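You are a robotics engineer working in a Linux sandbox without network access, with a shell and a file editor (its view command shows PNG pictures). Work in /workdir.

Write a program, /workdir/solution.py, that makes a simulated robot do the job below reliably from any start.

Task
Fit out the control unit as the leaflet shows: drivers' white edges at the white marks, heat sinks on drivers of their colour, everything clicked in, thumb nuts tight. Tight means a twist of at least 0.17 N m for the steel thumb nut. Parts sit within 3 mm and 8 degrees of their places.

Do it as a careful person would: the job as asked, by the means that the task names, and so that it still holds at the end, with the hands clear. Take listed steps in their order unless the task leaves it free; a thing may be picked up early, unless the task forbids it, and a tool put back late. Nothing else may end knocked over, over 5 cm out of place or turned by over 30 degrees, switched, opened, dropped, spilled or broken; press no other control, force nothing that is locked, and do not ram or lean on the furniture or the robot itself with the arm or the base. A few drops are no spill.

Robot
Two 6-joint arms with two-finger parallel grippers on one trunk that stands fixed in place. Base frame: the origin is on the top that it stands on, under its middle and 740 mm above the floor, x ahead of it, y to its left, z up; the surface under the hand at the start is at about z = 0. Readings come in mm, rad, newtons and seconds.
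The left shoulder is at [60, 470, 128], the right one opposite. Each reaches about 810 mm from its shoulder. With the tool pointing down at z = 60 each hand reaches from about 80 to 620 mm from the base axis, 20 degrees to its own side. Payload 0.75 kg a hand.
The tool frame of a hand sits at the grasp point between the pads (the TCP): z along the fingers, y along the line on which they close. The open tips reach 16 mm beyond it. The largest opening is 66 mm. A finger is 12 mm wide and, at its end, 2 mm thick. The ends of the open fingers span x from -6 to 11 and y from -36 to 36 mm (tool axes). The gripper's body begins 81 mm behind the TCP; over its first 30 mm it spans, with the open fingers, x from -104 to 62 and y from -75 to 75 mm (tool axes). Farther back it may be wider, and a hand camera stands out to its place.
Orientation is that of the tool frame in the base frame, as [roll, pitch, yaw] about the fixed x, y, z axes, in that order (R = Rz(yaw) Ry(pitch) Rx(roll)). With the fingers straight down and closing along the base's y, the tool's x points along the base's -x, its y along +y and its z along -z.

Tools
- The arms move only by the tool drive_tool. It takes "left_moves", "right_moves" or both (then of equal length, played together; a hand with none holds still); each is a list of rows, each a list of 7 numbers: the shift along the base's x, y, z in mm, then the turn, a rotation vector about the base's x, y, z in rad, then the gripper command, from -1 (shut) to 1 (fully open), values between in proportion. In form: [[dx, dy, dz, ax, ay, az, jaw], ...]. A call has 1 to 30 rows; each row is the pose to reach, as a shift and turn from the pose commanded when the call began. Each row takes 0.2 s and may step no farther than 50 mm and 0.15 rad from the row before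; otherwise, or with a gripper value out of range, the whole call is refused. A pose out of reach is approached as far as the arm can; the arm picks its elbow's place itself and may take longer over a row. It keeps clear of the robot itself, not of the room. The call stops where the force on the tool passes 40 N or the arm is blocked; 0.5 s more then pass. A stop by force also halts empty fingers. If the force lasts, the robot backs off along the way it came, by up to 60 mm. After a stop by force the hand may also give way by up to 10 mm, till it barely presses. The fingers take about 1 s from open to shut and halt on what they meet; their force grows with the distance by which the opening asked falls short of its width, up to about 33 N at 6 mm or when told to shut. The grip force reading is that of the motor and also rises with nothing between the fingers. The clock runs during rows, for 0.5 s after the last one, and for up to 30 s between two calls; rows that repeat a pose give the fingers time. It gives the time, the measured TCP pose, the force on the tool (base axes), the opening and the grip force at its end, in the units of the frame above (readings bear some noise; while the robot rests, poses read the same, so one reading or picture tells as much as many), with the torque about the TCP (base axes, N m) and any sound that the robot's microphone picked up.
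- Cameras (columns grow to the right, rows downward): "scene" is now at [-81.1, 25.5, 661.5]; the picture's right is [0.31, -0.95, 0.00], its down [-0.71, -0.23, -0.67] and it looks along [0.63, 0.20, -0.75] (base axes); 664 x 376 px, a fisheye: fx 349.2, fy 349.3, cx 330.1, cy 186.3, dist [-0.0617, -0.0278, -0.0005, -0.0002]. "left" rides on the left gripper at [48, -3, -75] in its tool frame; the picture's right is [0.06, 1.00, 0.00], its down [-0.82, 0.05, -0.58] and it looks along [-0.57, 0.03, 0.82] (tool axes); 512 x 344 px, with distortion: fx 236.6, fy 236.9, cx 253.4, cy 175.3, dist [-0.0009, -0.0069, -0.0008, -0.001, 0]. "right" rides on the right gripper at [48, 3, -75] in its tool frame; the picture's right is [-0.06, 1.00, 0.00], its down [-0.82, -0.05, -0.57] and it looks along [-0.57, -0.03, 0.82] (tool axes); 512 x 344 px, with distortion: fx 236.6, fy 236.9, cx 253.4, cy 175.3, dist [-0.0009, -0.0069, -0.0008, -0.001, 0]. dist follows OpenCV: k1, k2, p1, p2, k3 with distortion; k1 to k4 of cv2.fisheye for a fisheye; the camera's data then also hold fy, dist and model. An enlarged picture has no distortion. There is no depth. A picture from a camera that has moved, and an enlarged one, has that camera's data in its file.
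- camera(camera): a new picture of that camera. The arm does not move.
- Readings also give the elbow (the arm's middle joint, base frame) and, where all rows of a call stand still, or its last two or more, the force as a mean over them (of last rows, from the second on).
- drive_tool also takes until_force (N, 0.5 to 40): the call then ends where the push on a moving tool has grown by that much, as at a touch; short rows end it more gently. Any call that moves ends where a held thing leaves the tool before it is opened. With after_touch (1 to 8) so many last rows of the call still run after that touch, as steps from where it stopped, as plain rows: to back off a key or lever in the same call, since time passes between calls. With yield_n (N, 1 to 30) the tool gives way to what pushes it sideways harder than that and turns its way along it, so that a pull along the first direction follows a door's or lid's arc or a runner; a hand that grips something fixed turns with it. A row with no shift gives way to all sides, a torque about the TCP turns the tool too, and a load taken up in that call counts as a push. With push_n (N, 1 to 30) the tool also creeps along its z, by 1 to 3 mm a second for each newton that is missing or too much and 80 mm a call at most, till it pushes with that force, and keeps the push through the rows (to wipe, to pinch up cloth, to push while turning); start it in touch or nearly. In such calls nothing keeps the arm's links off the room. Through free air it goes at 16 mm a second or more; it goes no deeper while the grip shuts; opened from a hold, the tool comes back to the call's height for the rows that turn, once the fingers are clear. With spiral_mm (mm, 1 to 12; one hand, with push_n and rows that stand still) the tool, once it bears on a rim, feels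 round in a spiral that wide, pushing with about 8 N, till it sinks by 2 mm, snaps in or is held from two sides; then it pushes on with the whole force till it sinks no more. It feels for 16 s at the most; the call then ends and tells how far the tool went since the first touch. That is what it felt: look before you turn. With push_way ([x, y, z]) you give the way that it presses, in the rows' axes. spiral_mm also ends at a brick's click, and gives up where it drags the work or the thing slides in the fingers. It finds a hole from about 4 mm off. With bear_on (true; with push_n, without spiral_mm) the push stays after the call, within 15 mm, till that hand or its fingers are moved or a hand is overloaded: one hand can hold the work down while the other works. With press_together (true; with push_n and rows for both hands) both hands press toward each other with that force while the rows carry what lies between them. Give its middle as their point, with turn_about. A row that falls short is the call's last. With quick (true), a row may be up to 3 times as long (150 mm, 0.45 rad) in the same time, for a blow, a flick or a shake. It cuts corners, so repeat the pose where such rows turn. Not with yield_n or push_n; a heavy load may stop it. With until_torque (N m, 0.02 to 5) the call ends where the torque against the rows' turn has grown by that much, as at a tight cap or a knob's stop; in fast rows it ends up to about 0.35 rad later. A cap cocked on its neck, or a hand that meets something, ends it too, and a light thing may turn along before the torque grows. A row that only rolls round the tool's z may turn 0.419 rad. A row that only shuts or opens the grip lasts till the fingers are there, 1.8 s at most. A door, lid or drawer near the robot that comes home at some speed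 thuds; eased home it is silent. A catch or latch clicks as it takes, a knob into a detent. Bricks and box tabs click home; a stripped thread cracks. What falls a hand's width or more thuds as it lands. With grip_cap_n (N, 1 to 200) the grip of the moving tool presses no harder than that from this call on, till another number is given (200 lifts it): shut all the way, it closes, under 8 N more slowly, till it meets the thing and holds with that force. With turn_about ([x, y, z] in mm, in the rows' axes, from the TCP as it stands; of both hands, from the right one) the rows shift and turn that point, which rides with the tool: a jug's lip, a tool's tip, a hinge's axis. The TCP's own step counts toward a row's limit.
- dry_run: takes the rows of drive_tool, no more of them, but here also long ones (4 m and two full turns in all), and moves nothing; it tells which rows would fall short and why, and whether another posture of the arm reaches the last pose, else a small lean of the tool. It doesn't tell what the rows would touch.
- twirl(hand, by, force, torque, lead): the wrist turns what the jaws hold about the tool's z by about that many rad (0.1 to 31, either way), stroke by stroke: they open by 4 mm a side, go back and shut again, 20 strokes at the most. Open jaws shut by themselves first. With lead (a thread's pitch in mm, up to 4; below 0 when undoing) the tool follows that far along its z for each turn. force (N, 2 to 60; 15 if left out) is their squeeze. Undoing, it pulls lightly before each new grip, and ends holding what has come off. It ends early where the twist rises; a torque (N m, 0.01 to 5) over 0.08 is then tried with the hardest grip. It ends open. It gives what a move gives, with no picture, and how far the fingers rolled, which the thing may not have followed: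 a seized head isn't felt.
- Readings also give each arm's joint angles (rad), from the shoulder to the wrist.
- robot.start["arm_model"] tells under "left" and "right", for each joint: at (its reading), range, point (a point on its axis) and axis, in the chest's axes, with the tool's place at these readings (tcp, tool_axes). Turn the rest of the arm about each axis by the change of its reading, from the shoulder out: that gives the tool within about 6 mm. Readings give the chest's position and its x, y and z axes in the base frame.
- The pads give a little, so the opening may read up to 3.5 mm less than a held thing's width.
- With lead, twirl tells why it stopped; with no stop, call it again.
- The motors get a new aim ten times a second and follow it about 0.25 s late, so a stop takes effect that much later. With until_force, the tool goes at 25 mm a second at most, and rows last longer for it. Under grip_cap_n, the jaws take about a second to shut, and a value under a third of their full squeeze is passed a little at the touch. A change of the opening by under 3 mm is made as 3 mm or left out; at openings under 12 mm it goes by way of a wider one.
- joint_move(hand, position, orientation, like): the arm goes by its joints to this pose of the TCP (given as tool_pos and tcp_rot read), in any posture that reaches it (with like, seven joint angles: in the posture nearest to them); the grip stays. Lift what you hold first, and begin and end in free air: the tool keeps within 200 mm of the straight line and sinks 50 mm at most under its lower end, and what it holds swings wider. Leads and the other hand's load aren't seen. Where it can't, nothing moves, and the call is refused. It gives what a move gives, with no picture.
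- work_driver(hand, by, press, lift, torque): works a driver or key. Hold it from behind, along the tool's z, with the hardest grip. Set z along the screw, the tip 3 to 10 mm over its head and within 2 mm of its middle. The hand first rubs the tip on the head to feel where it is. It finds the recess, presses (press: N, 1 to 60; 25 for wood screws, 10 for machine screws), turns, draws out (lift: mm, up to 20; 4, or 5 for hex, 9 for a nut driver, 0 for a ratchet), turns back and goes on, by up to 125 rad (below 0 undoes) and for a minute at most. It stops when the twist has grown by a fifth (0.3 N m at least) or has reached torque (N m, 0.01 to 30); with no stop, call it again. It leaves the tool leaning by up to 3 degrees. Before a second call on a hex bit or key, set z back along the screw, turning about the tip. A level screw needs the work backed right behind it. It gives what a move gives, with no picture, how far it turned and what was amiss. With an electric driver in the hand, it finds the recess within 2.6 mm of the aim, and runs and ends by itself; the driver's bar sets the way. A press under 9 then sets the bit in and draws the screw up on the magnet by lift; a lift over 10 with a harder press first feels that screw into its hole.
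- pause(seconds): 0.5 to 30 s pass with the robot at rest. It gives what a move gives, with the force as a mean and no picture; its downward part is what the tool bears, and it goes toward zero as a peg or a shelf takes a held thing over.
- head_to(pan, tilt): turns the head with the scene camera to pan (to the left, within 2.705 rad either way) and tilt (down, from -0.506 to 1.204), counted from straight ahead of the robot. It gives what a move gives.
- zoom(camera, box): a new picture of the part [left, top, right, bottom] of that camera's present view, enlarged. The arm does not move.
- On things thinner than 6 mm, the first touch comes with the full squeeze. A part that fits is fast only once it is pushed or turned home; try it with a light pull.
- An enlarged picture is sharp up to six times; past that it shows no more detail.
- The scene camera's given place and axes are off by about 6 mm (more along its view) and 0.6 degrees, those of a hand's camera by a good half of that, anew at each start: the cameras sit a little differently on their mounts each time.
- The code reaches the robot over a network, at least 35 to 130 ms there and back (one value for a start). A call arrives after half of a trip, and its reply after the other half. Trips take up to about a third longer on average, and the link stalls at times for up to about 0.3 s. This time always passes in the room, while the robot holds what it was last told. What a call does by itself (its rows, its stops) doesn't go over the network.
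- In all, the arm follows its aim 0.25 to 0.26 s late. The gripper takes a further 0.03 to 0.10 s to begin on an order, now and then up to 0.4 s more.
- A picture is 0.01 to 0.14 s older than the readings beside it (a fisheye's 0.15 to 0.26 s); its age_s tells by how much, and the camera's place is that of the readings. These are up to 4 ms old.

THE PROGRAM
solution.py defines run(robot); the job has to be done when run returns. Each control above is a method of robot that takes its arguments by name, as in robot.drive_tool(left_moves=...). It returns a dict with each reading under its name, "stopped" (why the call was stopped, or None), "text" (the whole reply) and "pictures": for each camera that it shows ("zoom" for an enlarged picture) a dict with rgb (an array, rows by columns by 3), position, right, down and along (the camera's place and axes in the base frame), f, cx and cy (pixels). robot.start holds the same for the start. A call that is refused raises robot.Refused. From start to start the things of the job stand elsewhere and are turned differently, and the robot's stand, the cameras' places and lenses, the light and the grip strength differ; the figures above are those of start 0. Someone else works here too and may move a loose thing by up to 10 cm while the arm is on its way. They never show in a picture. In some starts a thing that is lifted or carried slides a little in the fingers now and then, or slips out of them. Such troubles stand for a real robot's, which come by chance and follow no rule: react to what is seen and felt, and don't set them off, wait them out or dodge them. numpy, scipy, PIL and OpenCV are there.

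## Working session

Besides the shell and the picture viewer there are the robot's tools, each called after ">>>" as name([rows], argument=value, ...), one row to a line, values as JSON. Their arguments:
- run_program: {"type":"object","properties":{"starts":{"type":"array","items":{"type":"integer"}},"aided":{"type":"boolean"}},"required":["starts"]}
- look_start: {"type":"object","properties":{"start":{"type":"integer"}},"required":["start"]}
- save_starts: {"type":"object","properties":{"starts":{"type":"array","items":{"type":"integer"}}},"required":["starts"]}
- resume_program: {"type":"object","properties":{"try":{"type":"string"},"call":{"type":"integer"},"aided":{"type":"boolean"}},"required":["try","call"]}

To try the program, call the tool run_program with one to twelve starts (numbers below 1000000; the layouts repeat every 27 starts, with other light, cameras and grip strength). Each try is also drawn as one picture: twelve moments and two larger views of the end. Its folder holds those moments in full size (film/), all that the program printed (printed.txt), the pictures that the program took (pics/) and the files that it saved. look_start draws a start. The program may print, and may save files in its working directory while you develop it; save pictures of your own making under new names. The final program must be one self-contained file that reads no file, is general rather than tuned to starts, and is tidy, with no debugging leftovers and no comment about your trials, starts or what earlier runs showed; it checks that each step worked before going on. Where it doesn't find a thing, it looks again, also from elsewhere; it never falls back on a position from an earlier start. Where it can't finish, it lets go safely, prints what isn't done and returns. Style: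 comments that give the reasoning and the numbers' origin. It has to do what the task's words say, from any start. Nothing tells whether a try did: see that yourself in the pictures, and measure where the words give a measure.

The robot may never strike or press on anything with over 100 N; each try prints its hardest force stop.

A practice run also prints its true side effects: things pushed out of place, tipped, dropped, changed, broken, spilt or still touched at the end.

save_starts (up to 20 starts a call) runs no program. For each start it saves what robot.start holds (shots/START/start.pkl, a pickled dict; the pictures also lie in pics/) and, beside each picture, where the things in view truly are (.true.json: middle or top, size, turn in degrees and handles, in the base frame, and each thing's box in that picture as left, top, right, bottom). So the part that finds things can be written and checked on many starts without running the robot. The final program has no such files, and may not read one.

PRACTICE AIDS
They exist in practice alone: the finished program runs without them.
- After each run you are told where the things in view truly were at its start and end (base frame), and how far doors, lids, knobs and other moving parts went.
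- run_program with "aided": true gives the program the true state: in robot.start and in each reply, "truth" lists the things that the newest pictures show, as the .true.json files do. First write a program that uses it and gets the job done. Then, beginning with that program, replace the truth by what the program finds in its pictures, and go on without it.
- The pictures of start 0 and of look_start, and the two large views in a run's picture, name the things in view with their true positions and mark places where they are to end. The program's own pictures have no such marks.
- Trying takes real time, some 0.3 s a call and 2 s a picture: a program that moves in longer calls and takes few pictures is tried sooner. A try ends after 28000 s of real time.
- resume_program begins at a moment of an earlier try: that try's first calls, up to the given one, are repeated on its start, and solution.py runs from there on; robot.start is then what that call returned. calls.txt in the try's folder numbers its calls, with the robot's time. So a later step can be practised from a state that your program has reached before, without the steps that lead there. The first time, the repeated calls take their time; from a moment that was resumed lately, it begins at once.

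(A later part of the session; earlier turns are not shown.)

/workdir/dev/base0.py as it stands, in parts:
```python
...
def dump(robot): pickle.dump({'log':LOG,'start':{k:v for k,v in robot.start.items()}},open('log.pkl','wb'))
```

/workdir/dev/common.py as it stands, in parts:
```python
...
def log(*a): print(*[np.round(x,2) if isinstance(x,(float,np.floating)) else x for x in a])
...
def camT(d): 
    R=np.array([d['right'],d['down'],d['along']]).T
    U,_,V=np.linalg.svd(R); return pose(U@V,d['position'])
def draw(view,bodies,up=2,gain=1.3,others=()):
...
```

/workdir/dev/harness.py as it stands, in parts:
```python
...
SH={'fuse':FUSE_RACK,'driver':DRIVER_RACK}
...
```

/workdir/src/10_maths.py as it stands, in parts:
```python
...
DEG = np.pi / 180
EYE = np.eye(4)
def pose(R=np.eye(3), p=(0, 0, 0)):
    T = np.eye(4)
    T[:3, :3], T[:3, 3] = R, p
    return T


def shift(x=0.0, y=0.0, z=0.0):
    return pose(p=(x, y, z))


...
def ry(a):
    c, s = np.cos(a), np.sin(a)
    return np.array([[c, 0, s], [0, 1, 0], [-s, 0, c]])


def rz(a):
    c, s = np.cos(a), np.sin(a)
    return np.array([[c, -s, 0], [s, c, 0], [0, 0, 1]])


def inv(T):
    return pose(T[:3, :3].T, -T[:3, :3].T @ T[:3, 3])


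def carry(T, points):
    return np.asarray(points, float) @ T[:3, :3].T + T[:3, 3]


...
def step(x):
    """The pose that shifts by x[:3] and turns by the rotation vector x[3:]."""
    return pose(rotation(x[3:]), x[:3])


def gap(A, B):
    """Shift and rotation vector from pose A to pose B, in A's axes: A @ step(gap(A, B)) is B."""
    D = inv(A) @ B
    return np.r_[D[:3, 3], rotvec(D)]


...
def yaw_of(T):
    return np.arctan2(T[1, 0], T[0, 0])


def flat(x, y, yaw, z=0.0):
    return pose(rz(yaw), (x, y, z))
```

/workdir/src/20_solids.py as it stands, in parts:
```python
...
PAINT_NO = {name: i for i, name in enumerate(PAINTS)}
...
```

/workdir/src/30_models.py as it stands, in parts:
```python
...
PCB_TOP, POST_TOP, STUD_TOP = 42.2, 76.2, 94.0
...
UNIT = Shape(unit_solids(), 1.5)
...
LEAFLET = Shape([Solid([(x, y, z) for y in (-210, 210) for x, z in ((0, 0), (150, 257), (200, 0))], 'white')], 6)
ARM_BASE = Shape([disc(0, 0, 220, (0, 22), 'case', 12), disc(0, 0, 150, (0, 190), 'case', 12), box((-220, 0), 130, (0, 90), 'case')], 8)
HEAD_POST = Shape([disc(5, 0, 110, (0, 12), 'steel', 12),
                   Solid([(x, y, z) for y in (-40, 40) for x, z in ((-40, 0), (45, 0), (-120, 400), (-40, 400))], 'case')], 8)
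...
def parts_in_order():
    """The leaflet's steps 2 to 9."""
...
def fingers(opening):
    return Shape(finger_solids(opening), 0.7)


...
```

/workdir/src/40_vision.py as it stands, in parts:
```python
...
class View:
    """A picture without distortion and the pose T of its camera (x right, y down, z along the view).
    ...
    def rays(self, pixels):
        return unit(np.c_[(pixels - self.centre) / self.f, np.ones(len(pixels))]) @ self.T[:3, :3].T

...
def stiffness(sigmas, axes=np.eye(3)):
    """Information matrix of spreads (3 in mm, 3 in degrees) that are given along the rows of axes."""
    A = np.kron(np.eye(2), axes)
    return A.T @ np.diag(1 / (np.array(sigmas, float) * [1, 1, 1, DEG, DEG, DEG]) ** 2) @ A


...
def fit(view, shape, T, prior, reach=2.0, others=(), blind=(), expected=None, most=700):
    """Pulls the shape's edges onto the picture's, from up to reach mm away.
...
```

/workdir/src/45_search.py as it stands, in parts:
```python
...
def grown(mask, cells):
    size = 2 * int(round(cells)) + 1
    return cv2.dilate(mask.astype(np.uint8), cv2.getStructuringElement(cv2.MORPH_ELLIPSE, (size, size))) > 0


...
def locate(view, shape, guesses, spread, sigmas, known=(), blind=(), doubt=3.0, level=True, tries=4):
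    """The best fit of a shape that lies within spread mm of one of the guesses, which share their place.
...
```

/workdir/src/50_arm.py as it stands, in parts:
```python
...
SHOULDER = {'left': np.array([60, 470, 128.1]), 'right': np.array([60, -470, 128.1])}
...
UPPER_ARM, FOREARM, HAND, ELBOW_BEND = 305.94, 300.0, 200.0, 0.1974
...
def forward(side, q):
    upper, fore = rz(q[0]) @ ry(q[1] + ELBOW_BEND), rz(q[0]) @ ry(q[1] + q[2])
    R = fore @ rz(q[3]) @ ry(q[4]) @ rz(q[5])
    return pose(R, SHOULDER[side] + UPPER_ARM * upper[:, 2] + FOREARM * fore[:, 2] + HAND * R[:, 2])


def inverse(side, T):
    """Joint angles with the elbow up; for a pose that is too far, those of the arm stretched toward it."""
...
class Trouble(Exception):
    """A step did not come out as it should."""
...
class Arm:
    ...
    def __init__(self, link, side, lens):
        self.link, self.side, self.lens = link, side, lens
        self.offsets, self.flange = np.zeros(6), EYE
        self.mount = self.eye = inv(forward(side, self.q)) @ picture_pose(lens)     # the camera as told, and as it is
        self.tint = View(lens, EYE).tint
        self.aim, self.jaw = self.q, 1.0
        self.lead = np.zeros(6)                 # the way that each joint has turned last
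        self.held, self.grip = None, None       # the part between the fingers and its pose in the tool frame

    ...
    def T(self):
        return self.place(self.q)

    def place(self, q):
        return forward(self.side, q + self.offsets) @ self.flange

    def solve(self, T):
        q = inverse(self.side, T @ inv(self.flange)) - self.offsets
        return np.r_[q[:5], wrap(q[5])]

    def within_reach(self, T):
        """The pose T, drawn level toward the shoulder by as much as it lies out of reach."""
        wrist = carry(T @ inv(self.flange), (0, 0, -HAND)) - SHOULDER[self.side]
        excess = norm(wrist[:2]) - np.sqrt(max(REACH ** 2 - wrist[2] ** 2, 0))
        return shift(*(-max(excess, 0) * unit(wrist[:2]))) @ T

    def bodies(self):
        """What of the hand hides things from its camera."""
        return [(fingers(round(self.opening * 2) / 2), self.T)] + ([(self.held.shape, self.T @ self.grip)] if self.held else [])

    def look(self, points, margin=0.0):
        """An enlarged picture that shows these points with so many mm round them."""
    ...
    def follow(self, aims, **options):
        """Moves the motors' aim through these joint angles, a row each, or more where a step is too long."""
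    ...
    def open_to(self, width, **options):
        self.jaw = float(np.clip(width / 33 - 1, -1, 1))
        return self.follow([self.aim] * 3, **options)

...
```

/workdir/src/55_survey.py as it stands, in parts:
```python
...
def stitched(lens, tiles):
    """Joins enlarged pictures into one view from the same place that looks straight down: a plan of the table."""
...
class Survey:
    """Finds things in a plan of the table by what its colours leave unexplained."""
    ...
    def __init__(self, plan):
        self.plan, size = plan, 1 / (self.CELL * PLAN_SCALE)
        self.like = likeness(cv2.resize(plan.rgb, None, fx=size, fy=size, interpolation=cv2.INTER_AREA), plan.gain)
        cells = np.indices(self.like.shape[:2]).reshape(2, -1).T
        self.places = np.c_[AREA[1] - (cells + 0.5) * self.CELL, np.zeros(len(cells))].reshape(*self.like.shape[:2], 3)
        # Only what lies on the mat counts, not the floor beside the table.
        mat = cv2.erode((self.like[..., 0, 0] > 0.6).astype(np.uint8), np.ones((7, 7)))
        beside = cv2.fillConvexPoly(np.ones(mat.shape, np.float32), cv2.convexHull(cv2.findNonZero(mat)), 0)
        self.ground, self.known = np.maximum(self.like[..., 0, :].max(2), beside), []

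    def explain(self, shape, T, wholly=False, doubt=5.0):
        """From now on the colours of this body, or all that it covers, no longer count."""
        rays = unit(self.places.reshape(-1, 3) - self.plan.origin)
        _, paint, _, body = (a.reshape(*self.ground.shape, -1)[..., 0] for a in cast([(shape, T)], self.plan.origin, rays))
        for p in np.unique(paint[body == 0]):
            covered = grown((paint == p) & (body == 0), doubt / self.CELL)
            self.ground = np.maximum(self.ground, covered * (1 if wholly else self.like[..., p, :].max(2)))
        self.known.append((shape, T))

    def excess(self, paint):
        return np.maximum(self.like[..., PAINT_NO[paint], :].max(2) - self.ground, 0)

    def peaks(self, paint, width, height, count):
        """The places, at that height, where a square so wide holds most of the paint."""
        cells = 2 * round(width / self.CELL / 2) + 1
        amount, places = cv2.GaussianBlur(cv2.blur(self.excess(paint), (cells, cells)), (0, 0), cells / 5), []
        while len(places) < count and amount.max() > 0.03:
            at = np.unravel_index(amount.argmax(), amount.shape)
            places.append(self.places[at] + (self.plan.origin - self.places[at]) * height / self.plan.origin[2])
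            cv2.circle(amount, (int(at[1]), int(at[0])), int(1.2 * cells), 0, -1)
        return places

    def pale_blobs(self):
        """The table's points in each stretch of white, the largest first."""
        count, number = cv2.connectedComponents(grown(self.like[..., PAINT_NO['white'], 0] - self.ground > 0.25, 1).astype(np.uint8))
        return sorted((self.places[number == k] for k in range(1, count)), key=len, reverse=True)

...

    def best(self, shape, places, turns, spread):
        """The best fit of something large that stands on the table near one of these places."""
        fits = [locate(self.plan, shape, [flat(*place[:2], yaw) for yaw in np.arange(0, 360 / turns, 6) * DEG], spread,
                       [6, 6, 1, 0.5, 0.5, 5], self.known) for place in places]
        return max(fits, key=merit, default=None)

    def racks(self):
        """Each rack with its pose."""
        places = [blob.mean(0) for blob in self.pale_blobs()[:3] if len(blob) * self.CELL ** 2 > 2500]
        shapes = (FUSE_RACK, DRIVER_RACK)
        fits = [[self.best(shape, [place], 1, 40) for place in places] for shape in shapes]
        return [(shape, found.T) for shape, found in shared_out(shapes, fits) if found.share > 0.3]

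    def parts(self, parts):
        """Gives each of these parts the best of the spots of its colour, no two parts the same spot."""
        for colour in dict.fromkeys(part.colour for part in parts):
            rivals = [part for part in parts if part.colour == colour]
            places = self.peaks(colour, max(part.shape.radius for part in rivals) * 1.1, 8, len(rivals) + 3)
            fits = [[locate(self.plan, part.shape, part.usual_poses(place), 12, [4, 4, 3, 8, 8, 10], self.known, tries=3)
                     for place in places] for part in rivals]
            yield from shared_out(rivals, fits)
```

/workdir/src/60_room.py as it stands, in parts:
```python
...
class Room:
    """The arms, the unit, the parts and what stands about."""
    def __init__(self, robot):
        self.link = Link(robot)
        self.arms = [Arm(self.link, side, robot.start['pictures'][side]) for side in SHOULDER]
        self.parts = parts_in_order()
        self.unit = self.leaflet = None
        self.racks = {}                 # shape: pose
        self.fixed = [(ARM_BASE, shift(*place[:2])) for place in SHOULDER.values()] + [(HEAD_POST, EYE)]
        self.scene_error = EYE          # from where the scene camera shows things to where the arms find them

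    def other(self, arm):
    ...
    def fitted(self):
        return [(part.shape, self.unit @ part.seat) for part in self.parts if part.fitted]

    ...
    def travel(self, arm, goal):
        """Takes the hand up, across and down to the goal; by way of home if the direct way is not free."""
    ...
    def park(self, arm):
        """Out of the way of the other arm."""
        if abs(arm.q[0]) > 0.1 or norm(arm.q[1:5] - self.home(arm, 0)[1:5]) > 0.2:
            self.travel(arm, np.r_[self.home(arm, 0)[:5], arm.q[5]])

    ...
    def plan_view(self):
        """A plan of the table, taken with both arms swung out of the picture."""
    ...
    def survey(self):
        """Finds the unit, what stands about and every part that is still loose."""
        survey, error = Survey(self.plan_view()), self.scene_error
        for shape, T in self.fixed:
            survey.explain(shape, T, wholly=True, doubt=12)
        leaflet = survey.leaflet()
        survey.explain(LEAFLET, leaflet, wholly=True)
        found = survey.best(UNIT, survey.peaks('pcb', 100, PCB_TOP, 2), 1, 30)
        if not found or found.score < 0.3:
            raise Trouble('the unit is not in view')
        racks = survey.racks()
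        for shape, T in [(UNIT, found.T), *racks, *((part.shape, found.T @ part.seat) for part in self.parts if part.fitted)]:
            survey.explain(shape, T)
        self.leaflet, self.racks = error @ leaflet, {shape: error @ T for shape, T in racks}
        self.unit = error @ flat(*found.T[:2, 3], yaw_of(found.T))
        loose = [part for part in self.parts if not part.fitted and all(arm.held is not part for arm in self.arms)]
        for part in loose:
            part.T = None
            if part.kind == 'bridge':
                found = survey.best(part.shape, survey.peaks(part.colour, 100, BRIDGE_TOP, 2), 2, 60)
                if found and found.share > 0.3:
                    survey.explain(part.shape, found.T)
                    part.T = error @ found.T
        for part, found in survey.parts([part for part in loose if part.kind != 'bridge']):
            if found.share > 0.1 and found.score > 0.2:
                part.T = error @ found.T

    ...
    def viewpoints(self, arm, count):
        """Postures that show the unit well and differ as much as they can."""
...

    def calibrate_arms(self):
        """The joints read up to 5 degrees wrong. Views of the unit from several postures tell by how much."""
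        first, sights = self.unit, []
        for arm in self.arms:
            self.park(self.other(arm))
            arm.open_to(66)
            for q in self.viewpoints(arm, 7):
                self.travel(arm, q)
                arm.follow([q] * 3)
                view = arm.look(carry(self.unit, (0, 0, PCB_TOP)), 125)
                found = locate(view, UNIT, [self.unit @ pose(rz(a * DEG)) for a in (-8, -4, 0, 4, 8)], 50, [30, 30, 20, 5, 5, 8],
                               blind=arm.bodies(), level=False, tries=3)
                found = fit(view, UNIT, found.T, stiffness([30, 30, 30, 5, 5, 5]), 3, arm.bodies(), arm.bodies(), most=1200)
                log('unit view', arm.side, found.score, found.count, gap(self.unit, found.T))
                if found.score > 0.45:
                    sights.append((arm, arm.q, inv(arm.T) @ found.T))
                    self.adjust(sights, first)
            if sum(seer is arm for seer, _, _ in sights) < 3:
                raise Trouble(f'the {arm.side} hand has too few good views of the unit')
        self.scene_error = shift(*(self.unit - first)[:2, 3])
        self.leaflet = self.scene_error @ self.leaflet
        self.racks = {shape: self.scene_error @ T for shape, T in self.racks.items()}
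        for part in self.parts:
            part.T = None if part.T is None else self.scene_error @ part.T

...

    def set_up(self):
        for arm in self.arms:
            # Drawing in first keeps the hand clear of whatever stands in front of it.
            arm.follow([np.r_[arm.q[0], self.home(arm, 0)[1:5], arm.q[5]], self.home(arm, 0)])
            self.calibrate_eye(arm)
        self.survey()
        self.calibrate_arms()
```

```bash
cd /workdir && cat >> dev/common.py <<'E'
def load_views(run):
    D=pickle.load(open(run+'/dev.pkl','rb')); js=[(f,json.load(open(f))) for f in sorted(glob.glob(run+'/pics/*_zoom.json'))]; k=0
    for v in D['views']:
        while abs(js[k][1]['f']-v['f'])>.06 or abs(js[k][1]['cx']-v['c'][0])>.06 or abs(js[k][1]['cy']-v['c'][1])>.06: k+=1
        v['pic']=dict(js[k][1]); v['file']=js[k][0][:-4]+'png'; k+=1
    return D
def view_of(v):
    return View(dict(v['pic'],rgb=cv2.imread(v['file'])[:,:,::-1]),v['T'],v['tint'])
E
cat > dev/cal5.py <<'E'
exec(open('dev/common.py').read())
run=sys.argv[1]; D=load_views(run); st=pickle.load(open(sorted(glob.glob(run+'/state_*.pkl'),key=lambda s:int(s.split('_')[-1][:-4]))[0],'rb'))
A={a['side']:a for a in st['arms']}; rec=[]
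for v in D['views'][4:]:
    if v['call']>st['call']: break
    a=A[v['side']]; q=inverse(v['side'],camT(v['pic'])@inv(a['mount'])); T=forward(v['side'],q+a['offsets'])@a['flange']
    w=view_of(v); w.T=T@a['eye']; F=[(fingers(66),T)]
    f=fit(w,UNIT,st['unit'],stiffness([30,30,30,5,5,5]),6,F,F,most=1500)
    mv=[m for m in D['moves'] if m[0]<v['call']][-1]
    rec.append(dict(side=v['side'],q=q,seen=inv(T)@f.T,info=f.info,lead=mv[4])); print(v['side'],q,f.score.round(2),(np.sqrt(np.diag(np.linalg.inv(f.info)))/[1,1,1,DEG,DEG,DEG]))
pickle.dump(rec,open(run+'/sights.pkl','wb'))
E
python3 dev/cal5.py runs/012_start0
cat > dev/cal6.py <<'E'
exec(open('dev/common.py').read()); SH=SHOULDER
def grav(side,q):
    R1=rz(q[0]); el=SH[side]+(R1@ry(q[1]+ELBOW_BEND))[:,2]*306; R3=R1@ry(q[1]+q[2]); wr=el+R3[:,2]*300
    R4=R3@rz(q[3]); R5=R4@ry(q[4]); R6=R5@rz(q[5])
    ax=np.array([[0,0,1],R1[:,1],R1[:,1],R3[:,2],R4[:,1],R5[:,2]]); o=np.array([SH[side],SH[side],el,wr,wr,wr])
    ms=[(0.8,(SH[side]+el)/2*.6+.4*el,2),(0.75,(el+wr)/2,3),(0.75,wr+R6@[-12,0,80],6)]
    t=np.zeros(6)
    for m,p,n in ms: t[:n]+=(ax*np.cross(p-o,[0,0,-9.81*m])).sum(1)[:n]/1000
    return t
rec=pickle.load(open(sys.argv[1]+'/sights.pkl','rb')); U0=flat(*map(float,sys.argv[2:4]),float(sys.argv[4])*DEG)
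blocks={'off':6,'mount':6,'U':3,'sag':6,'back':6,'base':6,'gain':6,'tilt':2,'z':1,'len':3,'scale':1,'ten':1}
sc=np.array([1,1,1,DEG,DEG,DEG])
for side in SH:
    R=[r for r in rec if r['side']==side]
    def res(x,use):
        global UPPER_ARM,FOREARM,HAND
        p={k:np.zeros(n) for k,n in blocks.items()}; i=0
        for k in use: p[k]=x[i:i+blocks[k]]; i+=blocks[k]
        U=U0@flat(p['U'][0],p['U'][1],p['U'][2]*DEG,p['z'][0])@step([0,0,0,*p['tilt']*DEG,0]); o=[]
        B=shift(*SH[side])@step(p['base']*sc)@shift(*-SH[side]); UPPER_ARM,FOREARM,HAND=np.array([305.94,300,200])+p['len']
        for r in R:
            q=r['q']+DEG*(p['off']+p['sag']*grav(side,r['q'])+p['back']*r['lead']+p['gain']*(r['q']-[0,0,1.5,0,1.5,0]))
            S=r['seen']@shift(z=42); S[:3,3]=[48,0,-75]+(S[:3,3]-[48,0,-75])*(1+p['scale'][0]/100)
            g=gap(U@shift(z=42),B@forward(side,q)@step(p['mount']*sc)@S); o.append(g/sc*[1,1,1,3,3,3])
        UPPER_ARM,FOREARM,HAND=305.94,300,200
        return np.r_[np.ravel(o),x*.03]
    for use in (['off'],['off','U'],['off','mount'],['off','U','mount'],['off','U','scale'],['off','mount','scale'],['off','mount','sag'],['off','mount','base'],['off','mount','len'],['off','mount','back'],['off','U','mount','sag']):
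        n=sum(blocks[k] for k in use); x=np.zeros(n)
        for it in range(4):
            r=res(x,use); J=np.array([(res(x+1e-3*e,use)-r)/1e-3 for e in np.eye(n)]).T; x=x-np.linalg.solve(J.T@J,J.T@r)
        e=res(x,use)[:-n].reshape(-1,6); print(side[0],use[1:],(np.sqrt((e**2).mean(0))/[1,1,1,3,3,3]).round(2),x[:6].round(1),x[6:].round(1))
E
python3 dev/cal6.py runs/012_start0 387 133 180
```

```text
left [-0.56  -0.207  2.224 -0.692  0.577 -2.793] 0.74 [0.14  0.194 0.199 0.154 0.179 0.104]
left [-0.481  0.745  0.758 -0.546  1.933 -2.25 ] 0.66 [0.257 0.145 0.305 0.175 0.171 0.069]
left [-1.035 -0.283  2.191  0.348  0.691 -1.951] 0.84 [0.266 0.136 0.242 0.147 0.115 0.064]
left [-0.72   0.096  1.658 -0.135  1.195 -0.064] 0.81 [0.167 0.191 0.241 0.186 0.141 0.08 ]
left [-1.246  0.634  0.868  0.63   1.92   1.1  ] 0.79 [0.15  0.148 0.217 0.168 0.144 0.059]
left [-0.569 -0.311  2.217 -0.429  0.655  2.269] 0.8 [0.121 0.243 0.201 0.137 0.127 0.092]
left [-1.206 -0.311  2.261  0.795  0.694  2.555] 0.82 [0.23  0.133 0.254 0.151 0.115 0.06 ]
right [ 1.286  0.416  1.324 -0.581  0.863 -2.445] 0.79 [0.167 0.167 0.232 0.173 0.131 0.064]
right [ 0.764  0.832  0.564  0.519  1.444 -2.12 ] 0.76 [0.196 0.291 0.262 0.142 0.138 0.109]
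right [ 1.259  0.252  1.774 -0.987  0.511 -0.932] 0.79 [0.147 0.262 0.205 0.122 0.102 0.087]
right [ 1.074  0.413  1.217 -0.051  1.012 -0.368] 0.8 [0.147 0.235 0.213 0.126 0.13  0.101]
right [0.704 0.92  0.513 0.77  1.519 1.337] 0.68 [0.141 0.205 0.217 0.142 0.187 0.12 ]
right [ 1.235  0.85   0.599 -0.317  1.37   2.271] 0.84 [0.187 0.107 0.187 0.14  0.12  0.056]
right [0.95  0.53  1.048 0.258 1.068 2.588] 0.71 [0.117 0.172 0.218 0.16  0.173 0.085]
l [] [1.92 2.21 2.64 0.41 0.17 0.12] [-0.1 -1.3  1.2 -2.  -2.4 -4.8] []
l ['U'] [0.74 0.73 0.68 0.26 0.22 0.07] [-0.  -0.2 -0.1 -1.9 -2.4 -5.1] [-5.4  5.6  0.3]
l ['mount'] [1.96 2.14 2.45 0.45 0.19 0.13] [-0.1 -1.2  1.1 -2.  -2.4 -2.4] [-0.1 -0.7 -0.9 -0.   0.1 -2.4]
l ['U', 'mount'] [0.28 0.3  0.59 0.14 0.27 0.04] [-0.  -0.4 -0.  -1.9 -2.4 -2.6] [-6.   6.2  0.4  0.  -0.3  1.9  0.   0.1 -2.6]
l ['U', 'scale'] [0.42 0.64 0.75 0.17 0.27 0.06] [-0.  -0.4 -0.1 -1.9 -2.4 -5.1] [-5.9  6.1  0.3  0.6]
l ['mount', 'scale'] [1.41 2.37 2.24 0.46 0.15 0.17] [ 0.1 -1.3  1.2 -2.  -2.4 -2.4] [-5.3 -1.  17.5 -0.1  0.1 -2.4 -7.4]
l ['mount', 'sag'] [0.65 0.92 0.76 0.5  0.26 0.1 ] [-0.1 -2.6  1.5 -1.9 -2.4 -2.4] [ 0.3 -0.5  1.2 -0.1  0.  -2.4  0.   0.2  0.1  1.5 -0.8 -2.9]
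l ['mount', 'base'] [0.16 0.17 0.25 0.08 0.09 0.01] [ 0.  -0.6  0.  -1.8 -2.4 -2.3] [-0.1 -0.3  2.5 -0.   0.  -2.3 -6.4  5.9  1.3 -0.2  0.6  0. ]
l ['mount', 'len'] [0.24 0.31 0.68 0.23 0.25 0.11] [-0.1 -0.3 -0.  -1.9 -2.5 -2.4] [ 0.3 -0.4 -2.3 -0.1  0.  -2.4 -6.  -5.6 -2.3]
l ['mount', 'back'] [1.28 0.93 1.56 0.35 0.14 0.23] [-0.  -1.8  1.9 -2.  -2.7 -2.4] [-1.  -1.3  0.3  0.  -0.2 -2.4  0.1 -0.  -0.5 -0.1 -0.1  0.1]
l ['U', 'mount', 'sag'] [0.25 0.37 0.56 0.17 0.23 0.04] [-0.  -0.6  1.6 -2.  -2.4 -2.6] [-5.4  5.7  0.4  0.2 -0.3  1.7  0.   0.1 -2.6  0.   0.  -0.4  0.1  0.   0.2]
r [] [1.37 1.46 1.09 0.41 0.57 0.48] [ 0.1 -0.4  0.6  1.5 -2.   3.3] []
r ['U'] [0.98 0.72 0.62 0.15 0.08 0.05] [ 0.   0.5 -0.6  1.9 -2.   2.1] [-2.8 -4.9  1.3]
r ['mount'] [0.6  0.71 0.61 0.36 0.6  0.45] [ 0.1 -0.   0.3  1.7 -1.9  1.6] [-0.8 -2.3 -2.2 -0.2  0.1  1.6]
r ['U', 'mount'] [0.21 0.27 0.2  0.09 0.07 0.04] [-0.   0.4 -0.4  1.9 -2.   1. ] [-2.1 -3.7  1.3 -0.2 -1.4 -0.6  0.  -0.1  1. ]
r ['U', 'scale'] [0.97 0.73 0.63 0.14 0.09 0.06] [ 0.   0.5 -0.7  1.9 -2.   2.1] [-2.7 -4.8  1.3 -0.1]
r ['mount', 'scale'] [0.62 0.73 0.5  0.38 0.58 0.44] [ 0.1 -0.   0.2  1.6 -1.9  1.6] [-2.2 -2.2  3.3 -0.3  0.1  1.6 -2.2]
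r ['mount', 'sag'] [0.59 0.56 0.61 0.44 0.5  0.44] [ 0.1 -0.3 -0.6  1.7 -1.7  1.6] [-0.8 -2.3 -0.5 -0.3  0.1  1.6  0.  -0.   0.3  0.7 -1.4  1.5]
r ['mount', 'base'] [0.2  0.23 0.16 0.05 0.06 0.05] [-0.6  0.3 -0.4  2.  -2.   1.1] [ -0.2  -1.3  -0.6   0.   -0.1   1.1 -14.6   3.    0.   -0.2  -0.1  -0.6]
r ['mount', 'len'] [0.45 0.43 0.48 0.36 0.48 0.45] [ 0.   0.3 -0.3  1.7 -2.   1.5] [-0.2 -2.  -1.4 -0.3  0.   1.5 -2.9 -0.9 -1.4]
r ['mount', 'back'] [0.59 0.93 0.66 0.41 0.49 0.4 ] [ 0.1 -0.1  0.3  1.6 -1.9  1.6] [-0.7 -2.1 -1.9 -0.2  0.2  1.6 -0.  -0.1 -0.1 -0.1 -0.1 -0.1]
r ['U', 'mount', 'sag'] [0.22 0.22 0.14 0.06 0.07 0.05] [-0.   0.5 -0.1  1.9 -2.   1. ] [-2.1 -3.7  1.3 -0.2 -1.4 -0.2  0.  -0.1  1.   0.  -0.  -0.1  0.2 -0.2  0.6]
```

```bash
cd /workdir && python3 - <<'E'
s=open('src/50_arm.py').read()
s=s.replace("self.offsets, self.flange = np.zeros(6), EYE","self.base, self.offsets, self.flange = EYE, np.zeros(6), EYE\n        self.sights = []                        # joint angles, the unit's pose in the tool frame, and its true pose")
s=s.replace("return forward(self.side, q + self.offsets) @ self.flange","return self.base @ forward(self.side, q + self.offsets) @ self.flange")
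s=s.replace("q = inverse(self.side, T @ inv(self.flange)) - self.offsets","q = inverse(self.side, inv(self.base) @ T @ inv(self.flange)) - self.offsets")
s=s.replace("wrist = carry(T @ inv(self.flange), (0, 0, -HAND))","wrist = carry(inv(self.base) @ T @ inv(self.flange), (0, 0, -HAND))")
s=s.replace('''    def bodies(self):
        """What of''','''    def calibrate(self):
        """Fits the place of its base, its joints' offsets and its flange to the sights."""
        spreads = np.array([8, 8, 3, 0.01, 0.01, 0.02] + [0.05] * 6 + [1, 1, 1.5, 0.003, 0.003, 0.003])
        foot, weights, x = shift(*SHOULDER[self.side][:2]), np.ones(len(self.sights)), np.zeros(18)

        def misses(x):
            base, self.offsets, flange = (x * spreads).reshape(3, 6)
            self.base, self.flange = foot @ step(base) @ inv(foot), step(flange)
            return np.array([gap(true, self.place(q) @ seen) for q, seen, true in self.sights]) / [0.3, 0.3, 0.3, 0.002, 0.002, 0.0012]

        for _ in range(3):
            x = least_squares(lambda x: np.r_[x, (misses(x) * weights[:, None]).ravel()], x, method='lm', ftol=1e-4, diff_step=None).x
            weights = 1 / np.sqrt(1 + (misses(x) ** 2).mean(1) / 2)
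        log('  calibrate', np.sqrt((misses(x) ** 2).mean(0)), (x * spreads / np.r_[1, 1, 1, [DEG] * 9, 1, 1, 1, [DEG] * 3]))

    def bodies(self):
        """What of''')
open('src/50_arm.py','w').write(s)
s=open('src/60_room.py').read()
a=s.index("    def calibrate_arms"); b=s.index("    def set_up")
s=s[:a]+'''    def calibrate_arm(self, arm):
        """The joints read up to 5 degrees wrong. Views of the unit from several postures tell by how much."""
        arm.open_to(66)
        middle = shift(z=PCB_TOP)
        for q in self.viewpoints(arm, 7):
            self.travel(arm, q)
            arm.follow([q] * 3)
            view = arm.look(carry(self.unit, middle[:3, 3]), 125)
            found = locate(view, UNIT, [self.unit @ pose(rz(a * DEG)) for a in (-8, -4, 0, 4, 8)], 50, [30, 30, 20, 5, 5, 8],
                           blind=arm.bodies(), level=False, tries=3)
            found = fit(view, UNIT, found.T, stiffness([30, 30, 30, 5, 5, 5]), 3, arm.bodies(), arm.bodies(), most=1200)
            log('unit view', arm.side, found.score, found.count, gap(self.unit, found.T))
            if found.score > 0.45:
                arm.sights.append((arm.q, inv(arm.T) @ found.T @ middle, self.unit @ middle))
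                arm.calibrate()
        if len(arm.sights) < 4:
            raise Trouble(f'the {arm.side} hand has too few good views of the unit')
        self.park(arm)

'''+s[b:]
s=s.replace("        self.calibrate_arms()\n","        for arm in self.arms[::-1]:\n            self.calibrate_arm(arm)\n")
s=s.replace("        self.scene_error = EYE          # from where the scene camera shows things to where the arms find them\n","")
s=s.replace("survey, error = Survey(self.plan_view()), self.scene_error","survey = Survey(self.plan_view())").replace("error @ ","")
s=s.replace("{shape: T for shape, T in racks}","dict(racks)")
open('src/60_room.py','w').write(s)
E
cat >> dev/common.py <<'E'
def load_plan(run,k=0):
    fs=sorted(glob.glob(run+'/pics/*.json')); i=[n for n,f in enumerate(fs) if f.endswith('scene.json') and '000_' not in f][k]
    ps=[dict(json.load(open(f)),rgb=cv2.imread(f[:-4]+'png')[:,:,::-1]) for f in fs[i:i+9]]
    return stitched(ps[0],ps[1:])
E
cat > dev/t5.py <<'E'
exec(open('dev/common.py').read())
def survey_run(run,verbose=True):
    room=Room.__new__(Room); room.parts=parts_in_order(); room.arms=[]; room.fixed=[(ARM_BASE, shift(*place[:2])) for place in SHOULDER.values()] + [(HEAD_POST, EYE)]
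    plan=load_plan(run); room.plan_view=lambda:plan; old=Survey.parts; out=[]
    def parts(self,ps):
        for p,f in old(self,ps): out.append((p,f)); yield p,f
    Survey.parts=parts; room.survey(); Survey.parts=old
    if verbose:
        for p,f in out: print(p.name,carry(f.T,p.shape.middle).round(),f'sc {f.score:.2f} gain {f.gain:.0f} sh {f.share:.2f}')
    return room,plan,out
if __name__=='__main__':
    room,plan,out=survey_run(sys.argv[1])
    cv2.imwrite('m.png',draw(plan,room.bodies()[:-3],up=1,gain=1)[0:1000,0:1800])
E
rm -f m.png; python3 dev/t5.py runs/012_start0 | tail -7
```

```text
purple sink [397. 309.   6.] sc 0.72 gain 49 sh 0.19
yellow fuse [ 192. -182.    1.] sc 0.77 gain 184 sh 0.65
white relay [674. 243.   7.] sc 0.21 gain 383 sh 0.52
orange block [204.  36.   4.] sc 0.69 gain 412 sh 0.80
steel nut [ 656. -406.    7.] sc 0.08 gain 146 sh 0.34
steel nut [ 649. -459.    7.] sc 0.10 gain 114 sh 0.28
black fan [ 251. -348.    5.] sc 0.74 gain 573 sh 0.35
```

View /workdir/m.png

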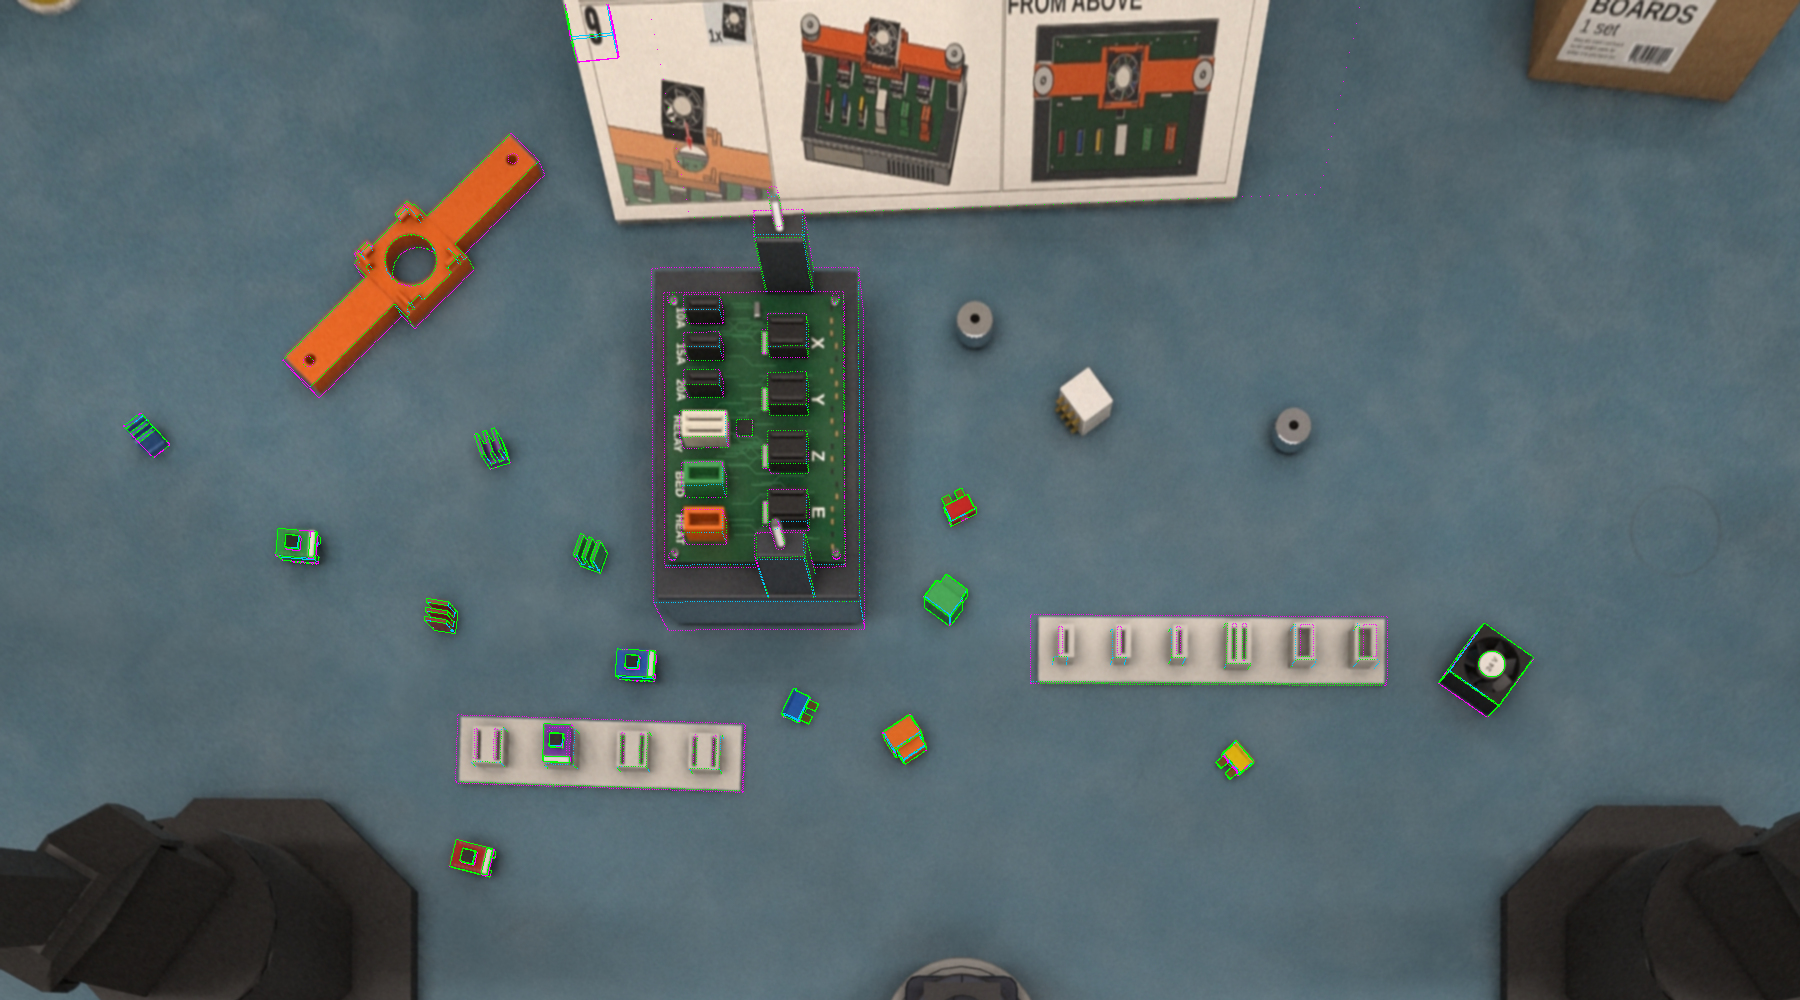

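```bash
cd /workdir && python3 - <<'E'
s=open('src/55_survey.py').read()
a=s.index("        cells = np.indices"); b=s.index("        # Only what lies on the mat")
s=s[:a]+"        self.rays = plan.rays((np.indices(self.like.shape[:2]).reshape(2, -1).T[:, ::-1] + 0.5) / size - 0.5)\n"+s[b:]
s=s.replace('''    def explain(self''','''    def places(self, height=0.0):
        """Where each cell's ray comes down to that height."""
        origin = self.plan.origin
        return (origin + self.rays * (height - origin[2]) / self.rays[:, 2:]).reshape(*self.ground.shape, 3)

    def explain(self''')
s=s.replace('''        rays = unit(self.places.reshape(-1, 3) - self.plan.origin)
''','').replace("self.plan.origin, rays))","self.plan.origin, self.rays))")
s=s.replace("places.append(self.places[at] + (self.plan.origin - self.places[at]) * height / self.plan.origin[2])","places.append(self.places(height)[at])")
a=s.index("    def pale_blobs"); b=s.index("    def best(")
s=s[:a]+'''    def pale(self):
        return self.like[..., PAINT_NO['white'], 0] - self.ground > 0.25

    def leaflet(self):
        """Its foot is the longest straight line with white behind it and none before it."""
        points, feet = self.places()[self.pale()], []
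        for yaw in np.arange(-60, 60, 0.5) * DEG:
            counts = np.histogram(points @ rz(yaw)[:, 0], 500, (0, 1000))[0]
            rise = np.convolve(counts, [1, 1, 1, 0, -1, -1, -1], 'same')
            feet.append((rise.max(), yaw, 2.0 * rise.argmax()))
        rise, yaw, distance = max(feet)
        if rise * self.CELL ** 2 / 6 < 220:
            raise Trouble('the leaflet is not in view')
        across, along, _ = (points @ rz(yaw)).T
        along = along[(across > distance) & (across < distance + 8)]
        middles = np.arange(-600, 600, 2)
        inside = np.array([(np.abs(along - middle) < 215).sum() for middle in middles])
        return pose(rz(yaw)) @ shift(distance, np.median(middles[inside == inside.max()]))

    def unit(self):
        """Also corrects the camera's height, which the unit's apparent size tells."""
        found = self.best(UNIT, self.peaks('pcb', 100, PCB_TOP, 2), 1, 30, 10)
        if found:
            found = fit(self.plan, UNIT, found.T, stiffness([10, 10, 10, 0.5, 0.5, 3]), 3)
        if not found or found.score < 0.3:
            raise Trouble('the unit is not in view')
        self.plan.T = shift(z=-found.T[2, 3]) @ self.plan.T
        return flat(*found.T[:2, 3], yaw_of(found.T))

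'''+s[b:]
s=s.replace("def best(self, shape, places, turns, spread):","def best(self, shape, places, turns, spread, rise=3.0):").replace("[6, 6, 1, 0.5, 0.5, 5]","[6, 6, rise, 0.5, 0.5, 5]")
s=s.replace("""        places = [blob.mean(0) for blob in self.pale_blobs()[:3] if len(blob) * self.CELL ** 2 > 2500]
""","""        _, _, sizes, middles = cv2.connectedComponentsWithStats(grown(self.pale(), 2).astype(np.uint8))
        large = [k for k in np.argsort(-sizes[:, cv2.CC_STAT_AREA])[1:5] if sizes[k, cv2.CC_STAT_AREA] * self.CELL ** 2 > 3000]
        places = [self.places()[int(middles[k, 1]), int(middles[k, 0])] for k in large]
""")
s=s.replace("""len(rivals) + 3)
""","""len(rivals) + 5)
""")
s=s.replace("""        self.ground, self.known = np.maximum(self.like[..., 0, :].max(2), beside), []
""","""        self.ground, self.known = np.maximum(self.like[..., 0, :].max(2), beside), []
        # What reaches past the far end of the plan is the leaflet, a carton or the like.
        _, number = cv2.connectedComponents(cv2.morphologyEx((self.ground < 0.5).astype(np.uint8), cv2.MORPH_OPEN, np.ones((9, 9))))
        self.clutter = grown(np.isin(number, number[:6][number[:6] > 0]) & (self.places()[..., 0] > 600), 3)
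""")
s=s.replace("return np.maximum(self.like[..., PAINT_NO[paint], :].max(2) - self.ground, 0)","return np.maximum(self.like[..., PAINT_NO[paint], :].max(2) - self.ground, 0) * ~self.clutter")
open('src/55_survey.py','w').write(s)
s=open('src/60_room.py').read()
a=s.index("        leaflet = survey.leaflet()"); b=s.index("        loose = [part for part in self.parts if not part.fitted and all")
s=s[:a]+'''        self.unit = survey.unit()
        for shape, T in [(UNIT, self.unit), *self.fitted()]:
            survey.explain(shape, T)
        self.leaflet = survey.leaflet()
        survey.explain(LEAFLET, self.leaflet, wholly=True, doubt=8)
        self.racks = dict(survey.racks())
        for shape, T in self.racks.items():
            survey.explain(shape, T)
'''+s[b:]
open('src/60_room.py','w').write(s)
E
rm -f m.png; time python3 dev/t5.py runs/012_start0 | tail -7; python3 dev/t5.py runs/011_start3 | tail -7
```

```text
purple sink [406. 315.   7.] sc 0.73 gain 55 sh 0.21
yellow fuse [ 197. -185.    2.] sc 0.77 gain 191 sh 0.66
white relay [434. -81.   9.] sc 0.79 gain 655 sh 0.77
orange block [210.  37.   6.] sc 0.69 gain 429 sh 0.81
steel nut [ 415. -221.    9.] sc 0.69 gain 203 sh 0.44
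steel nut [486. -10.   9.] sc 0.65 gain 219 sh 0.48
black fan [ 257. -354.    6.] sc 0.81 gain 638 sh 0.38
purple sink [312. 271.   6.] sc 0.80 gain 79 sh 0.26
yellow fuse [ 399. -134.    1.] sc 0.68 gain 180 sh 0.68
white relay [ 344. -138.    8.] sc 0.76 gain 616 sh 0.76
orange block [ 240. -152.    6.] sc 0.72 gain 401 sh 0.75
steel nut [485. -81.   9.] sc 0.62 gain 217 sh 0.48
steel nut [ 477. -169.    9.] sc 0.65 gain 204 sh 0.45
black fan [ 503. -317.    6.] sc 0.81 gain 561 sh 0.36
real	0m10.174s
user	0m10.835s
sys	0m0.214s
```

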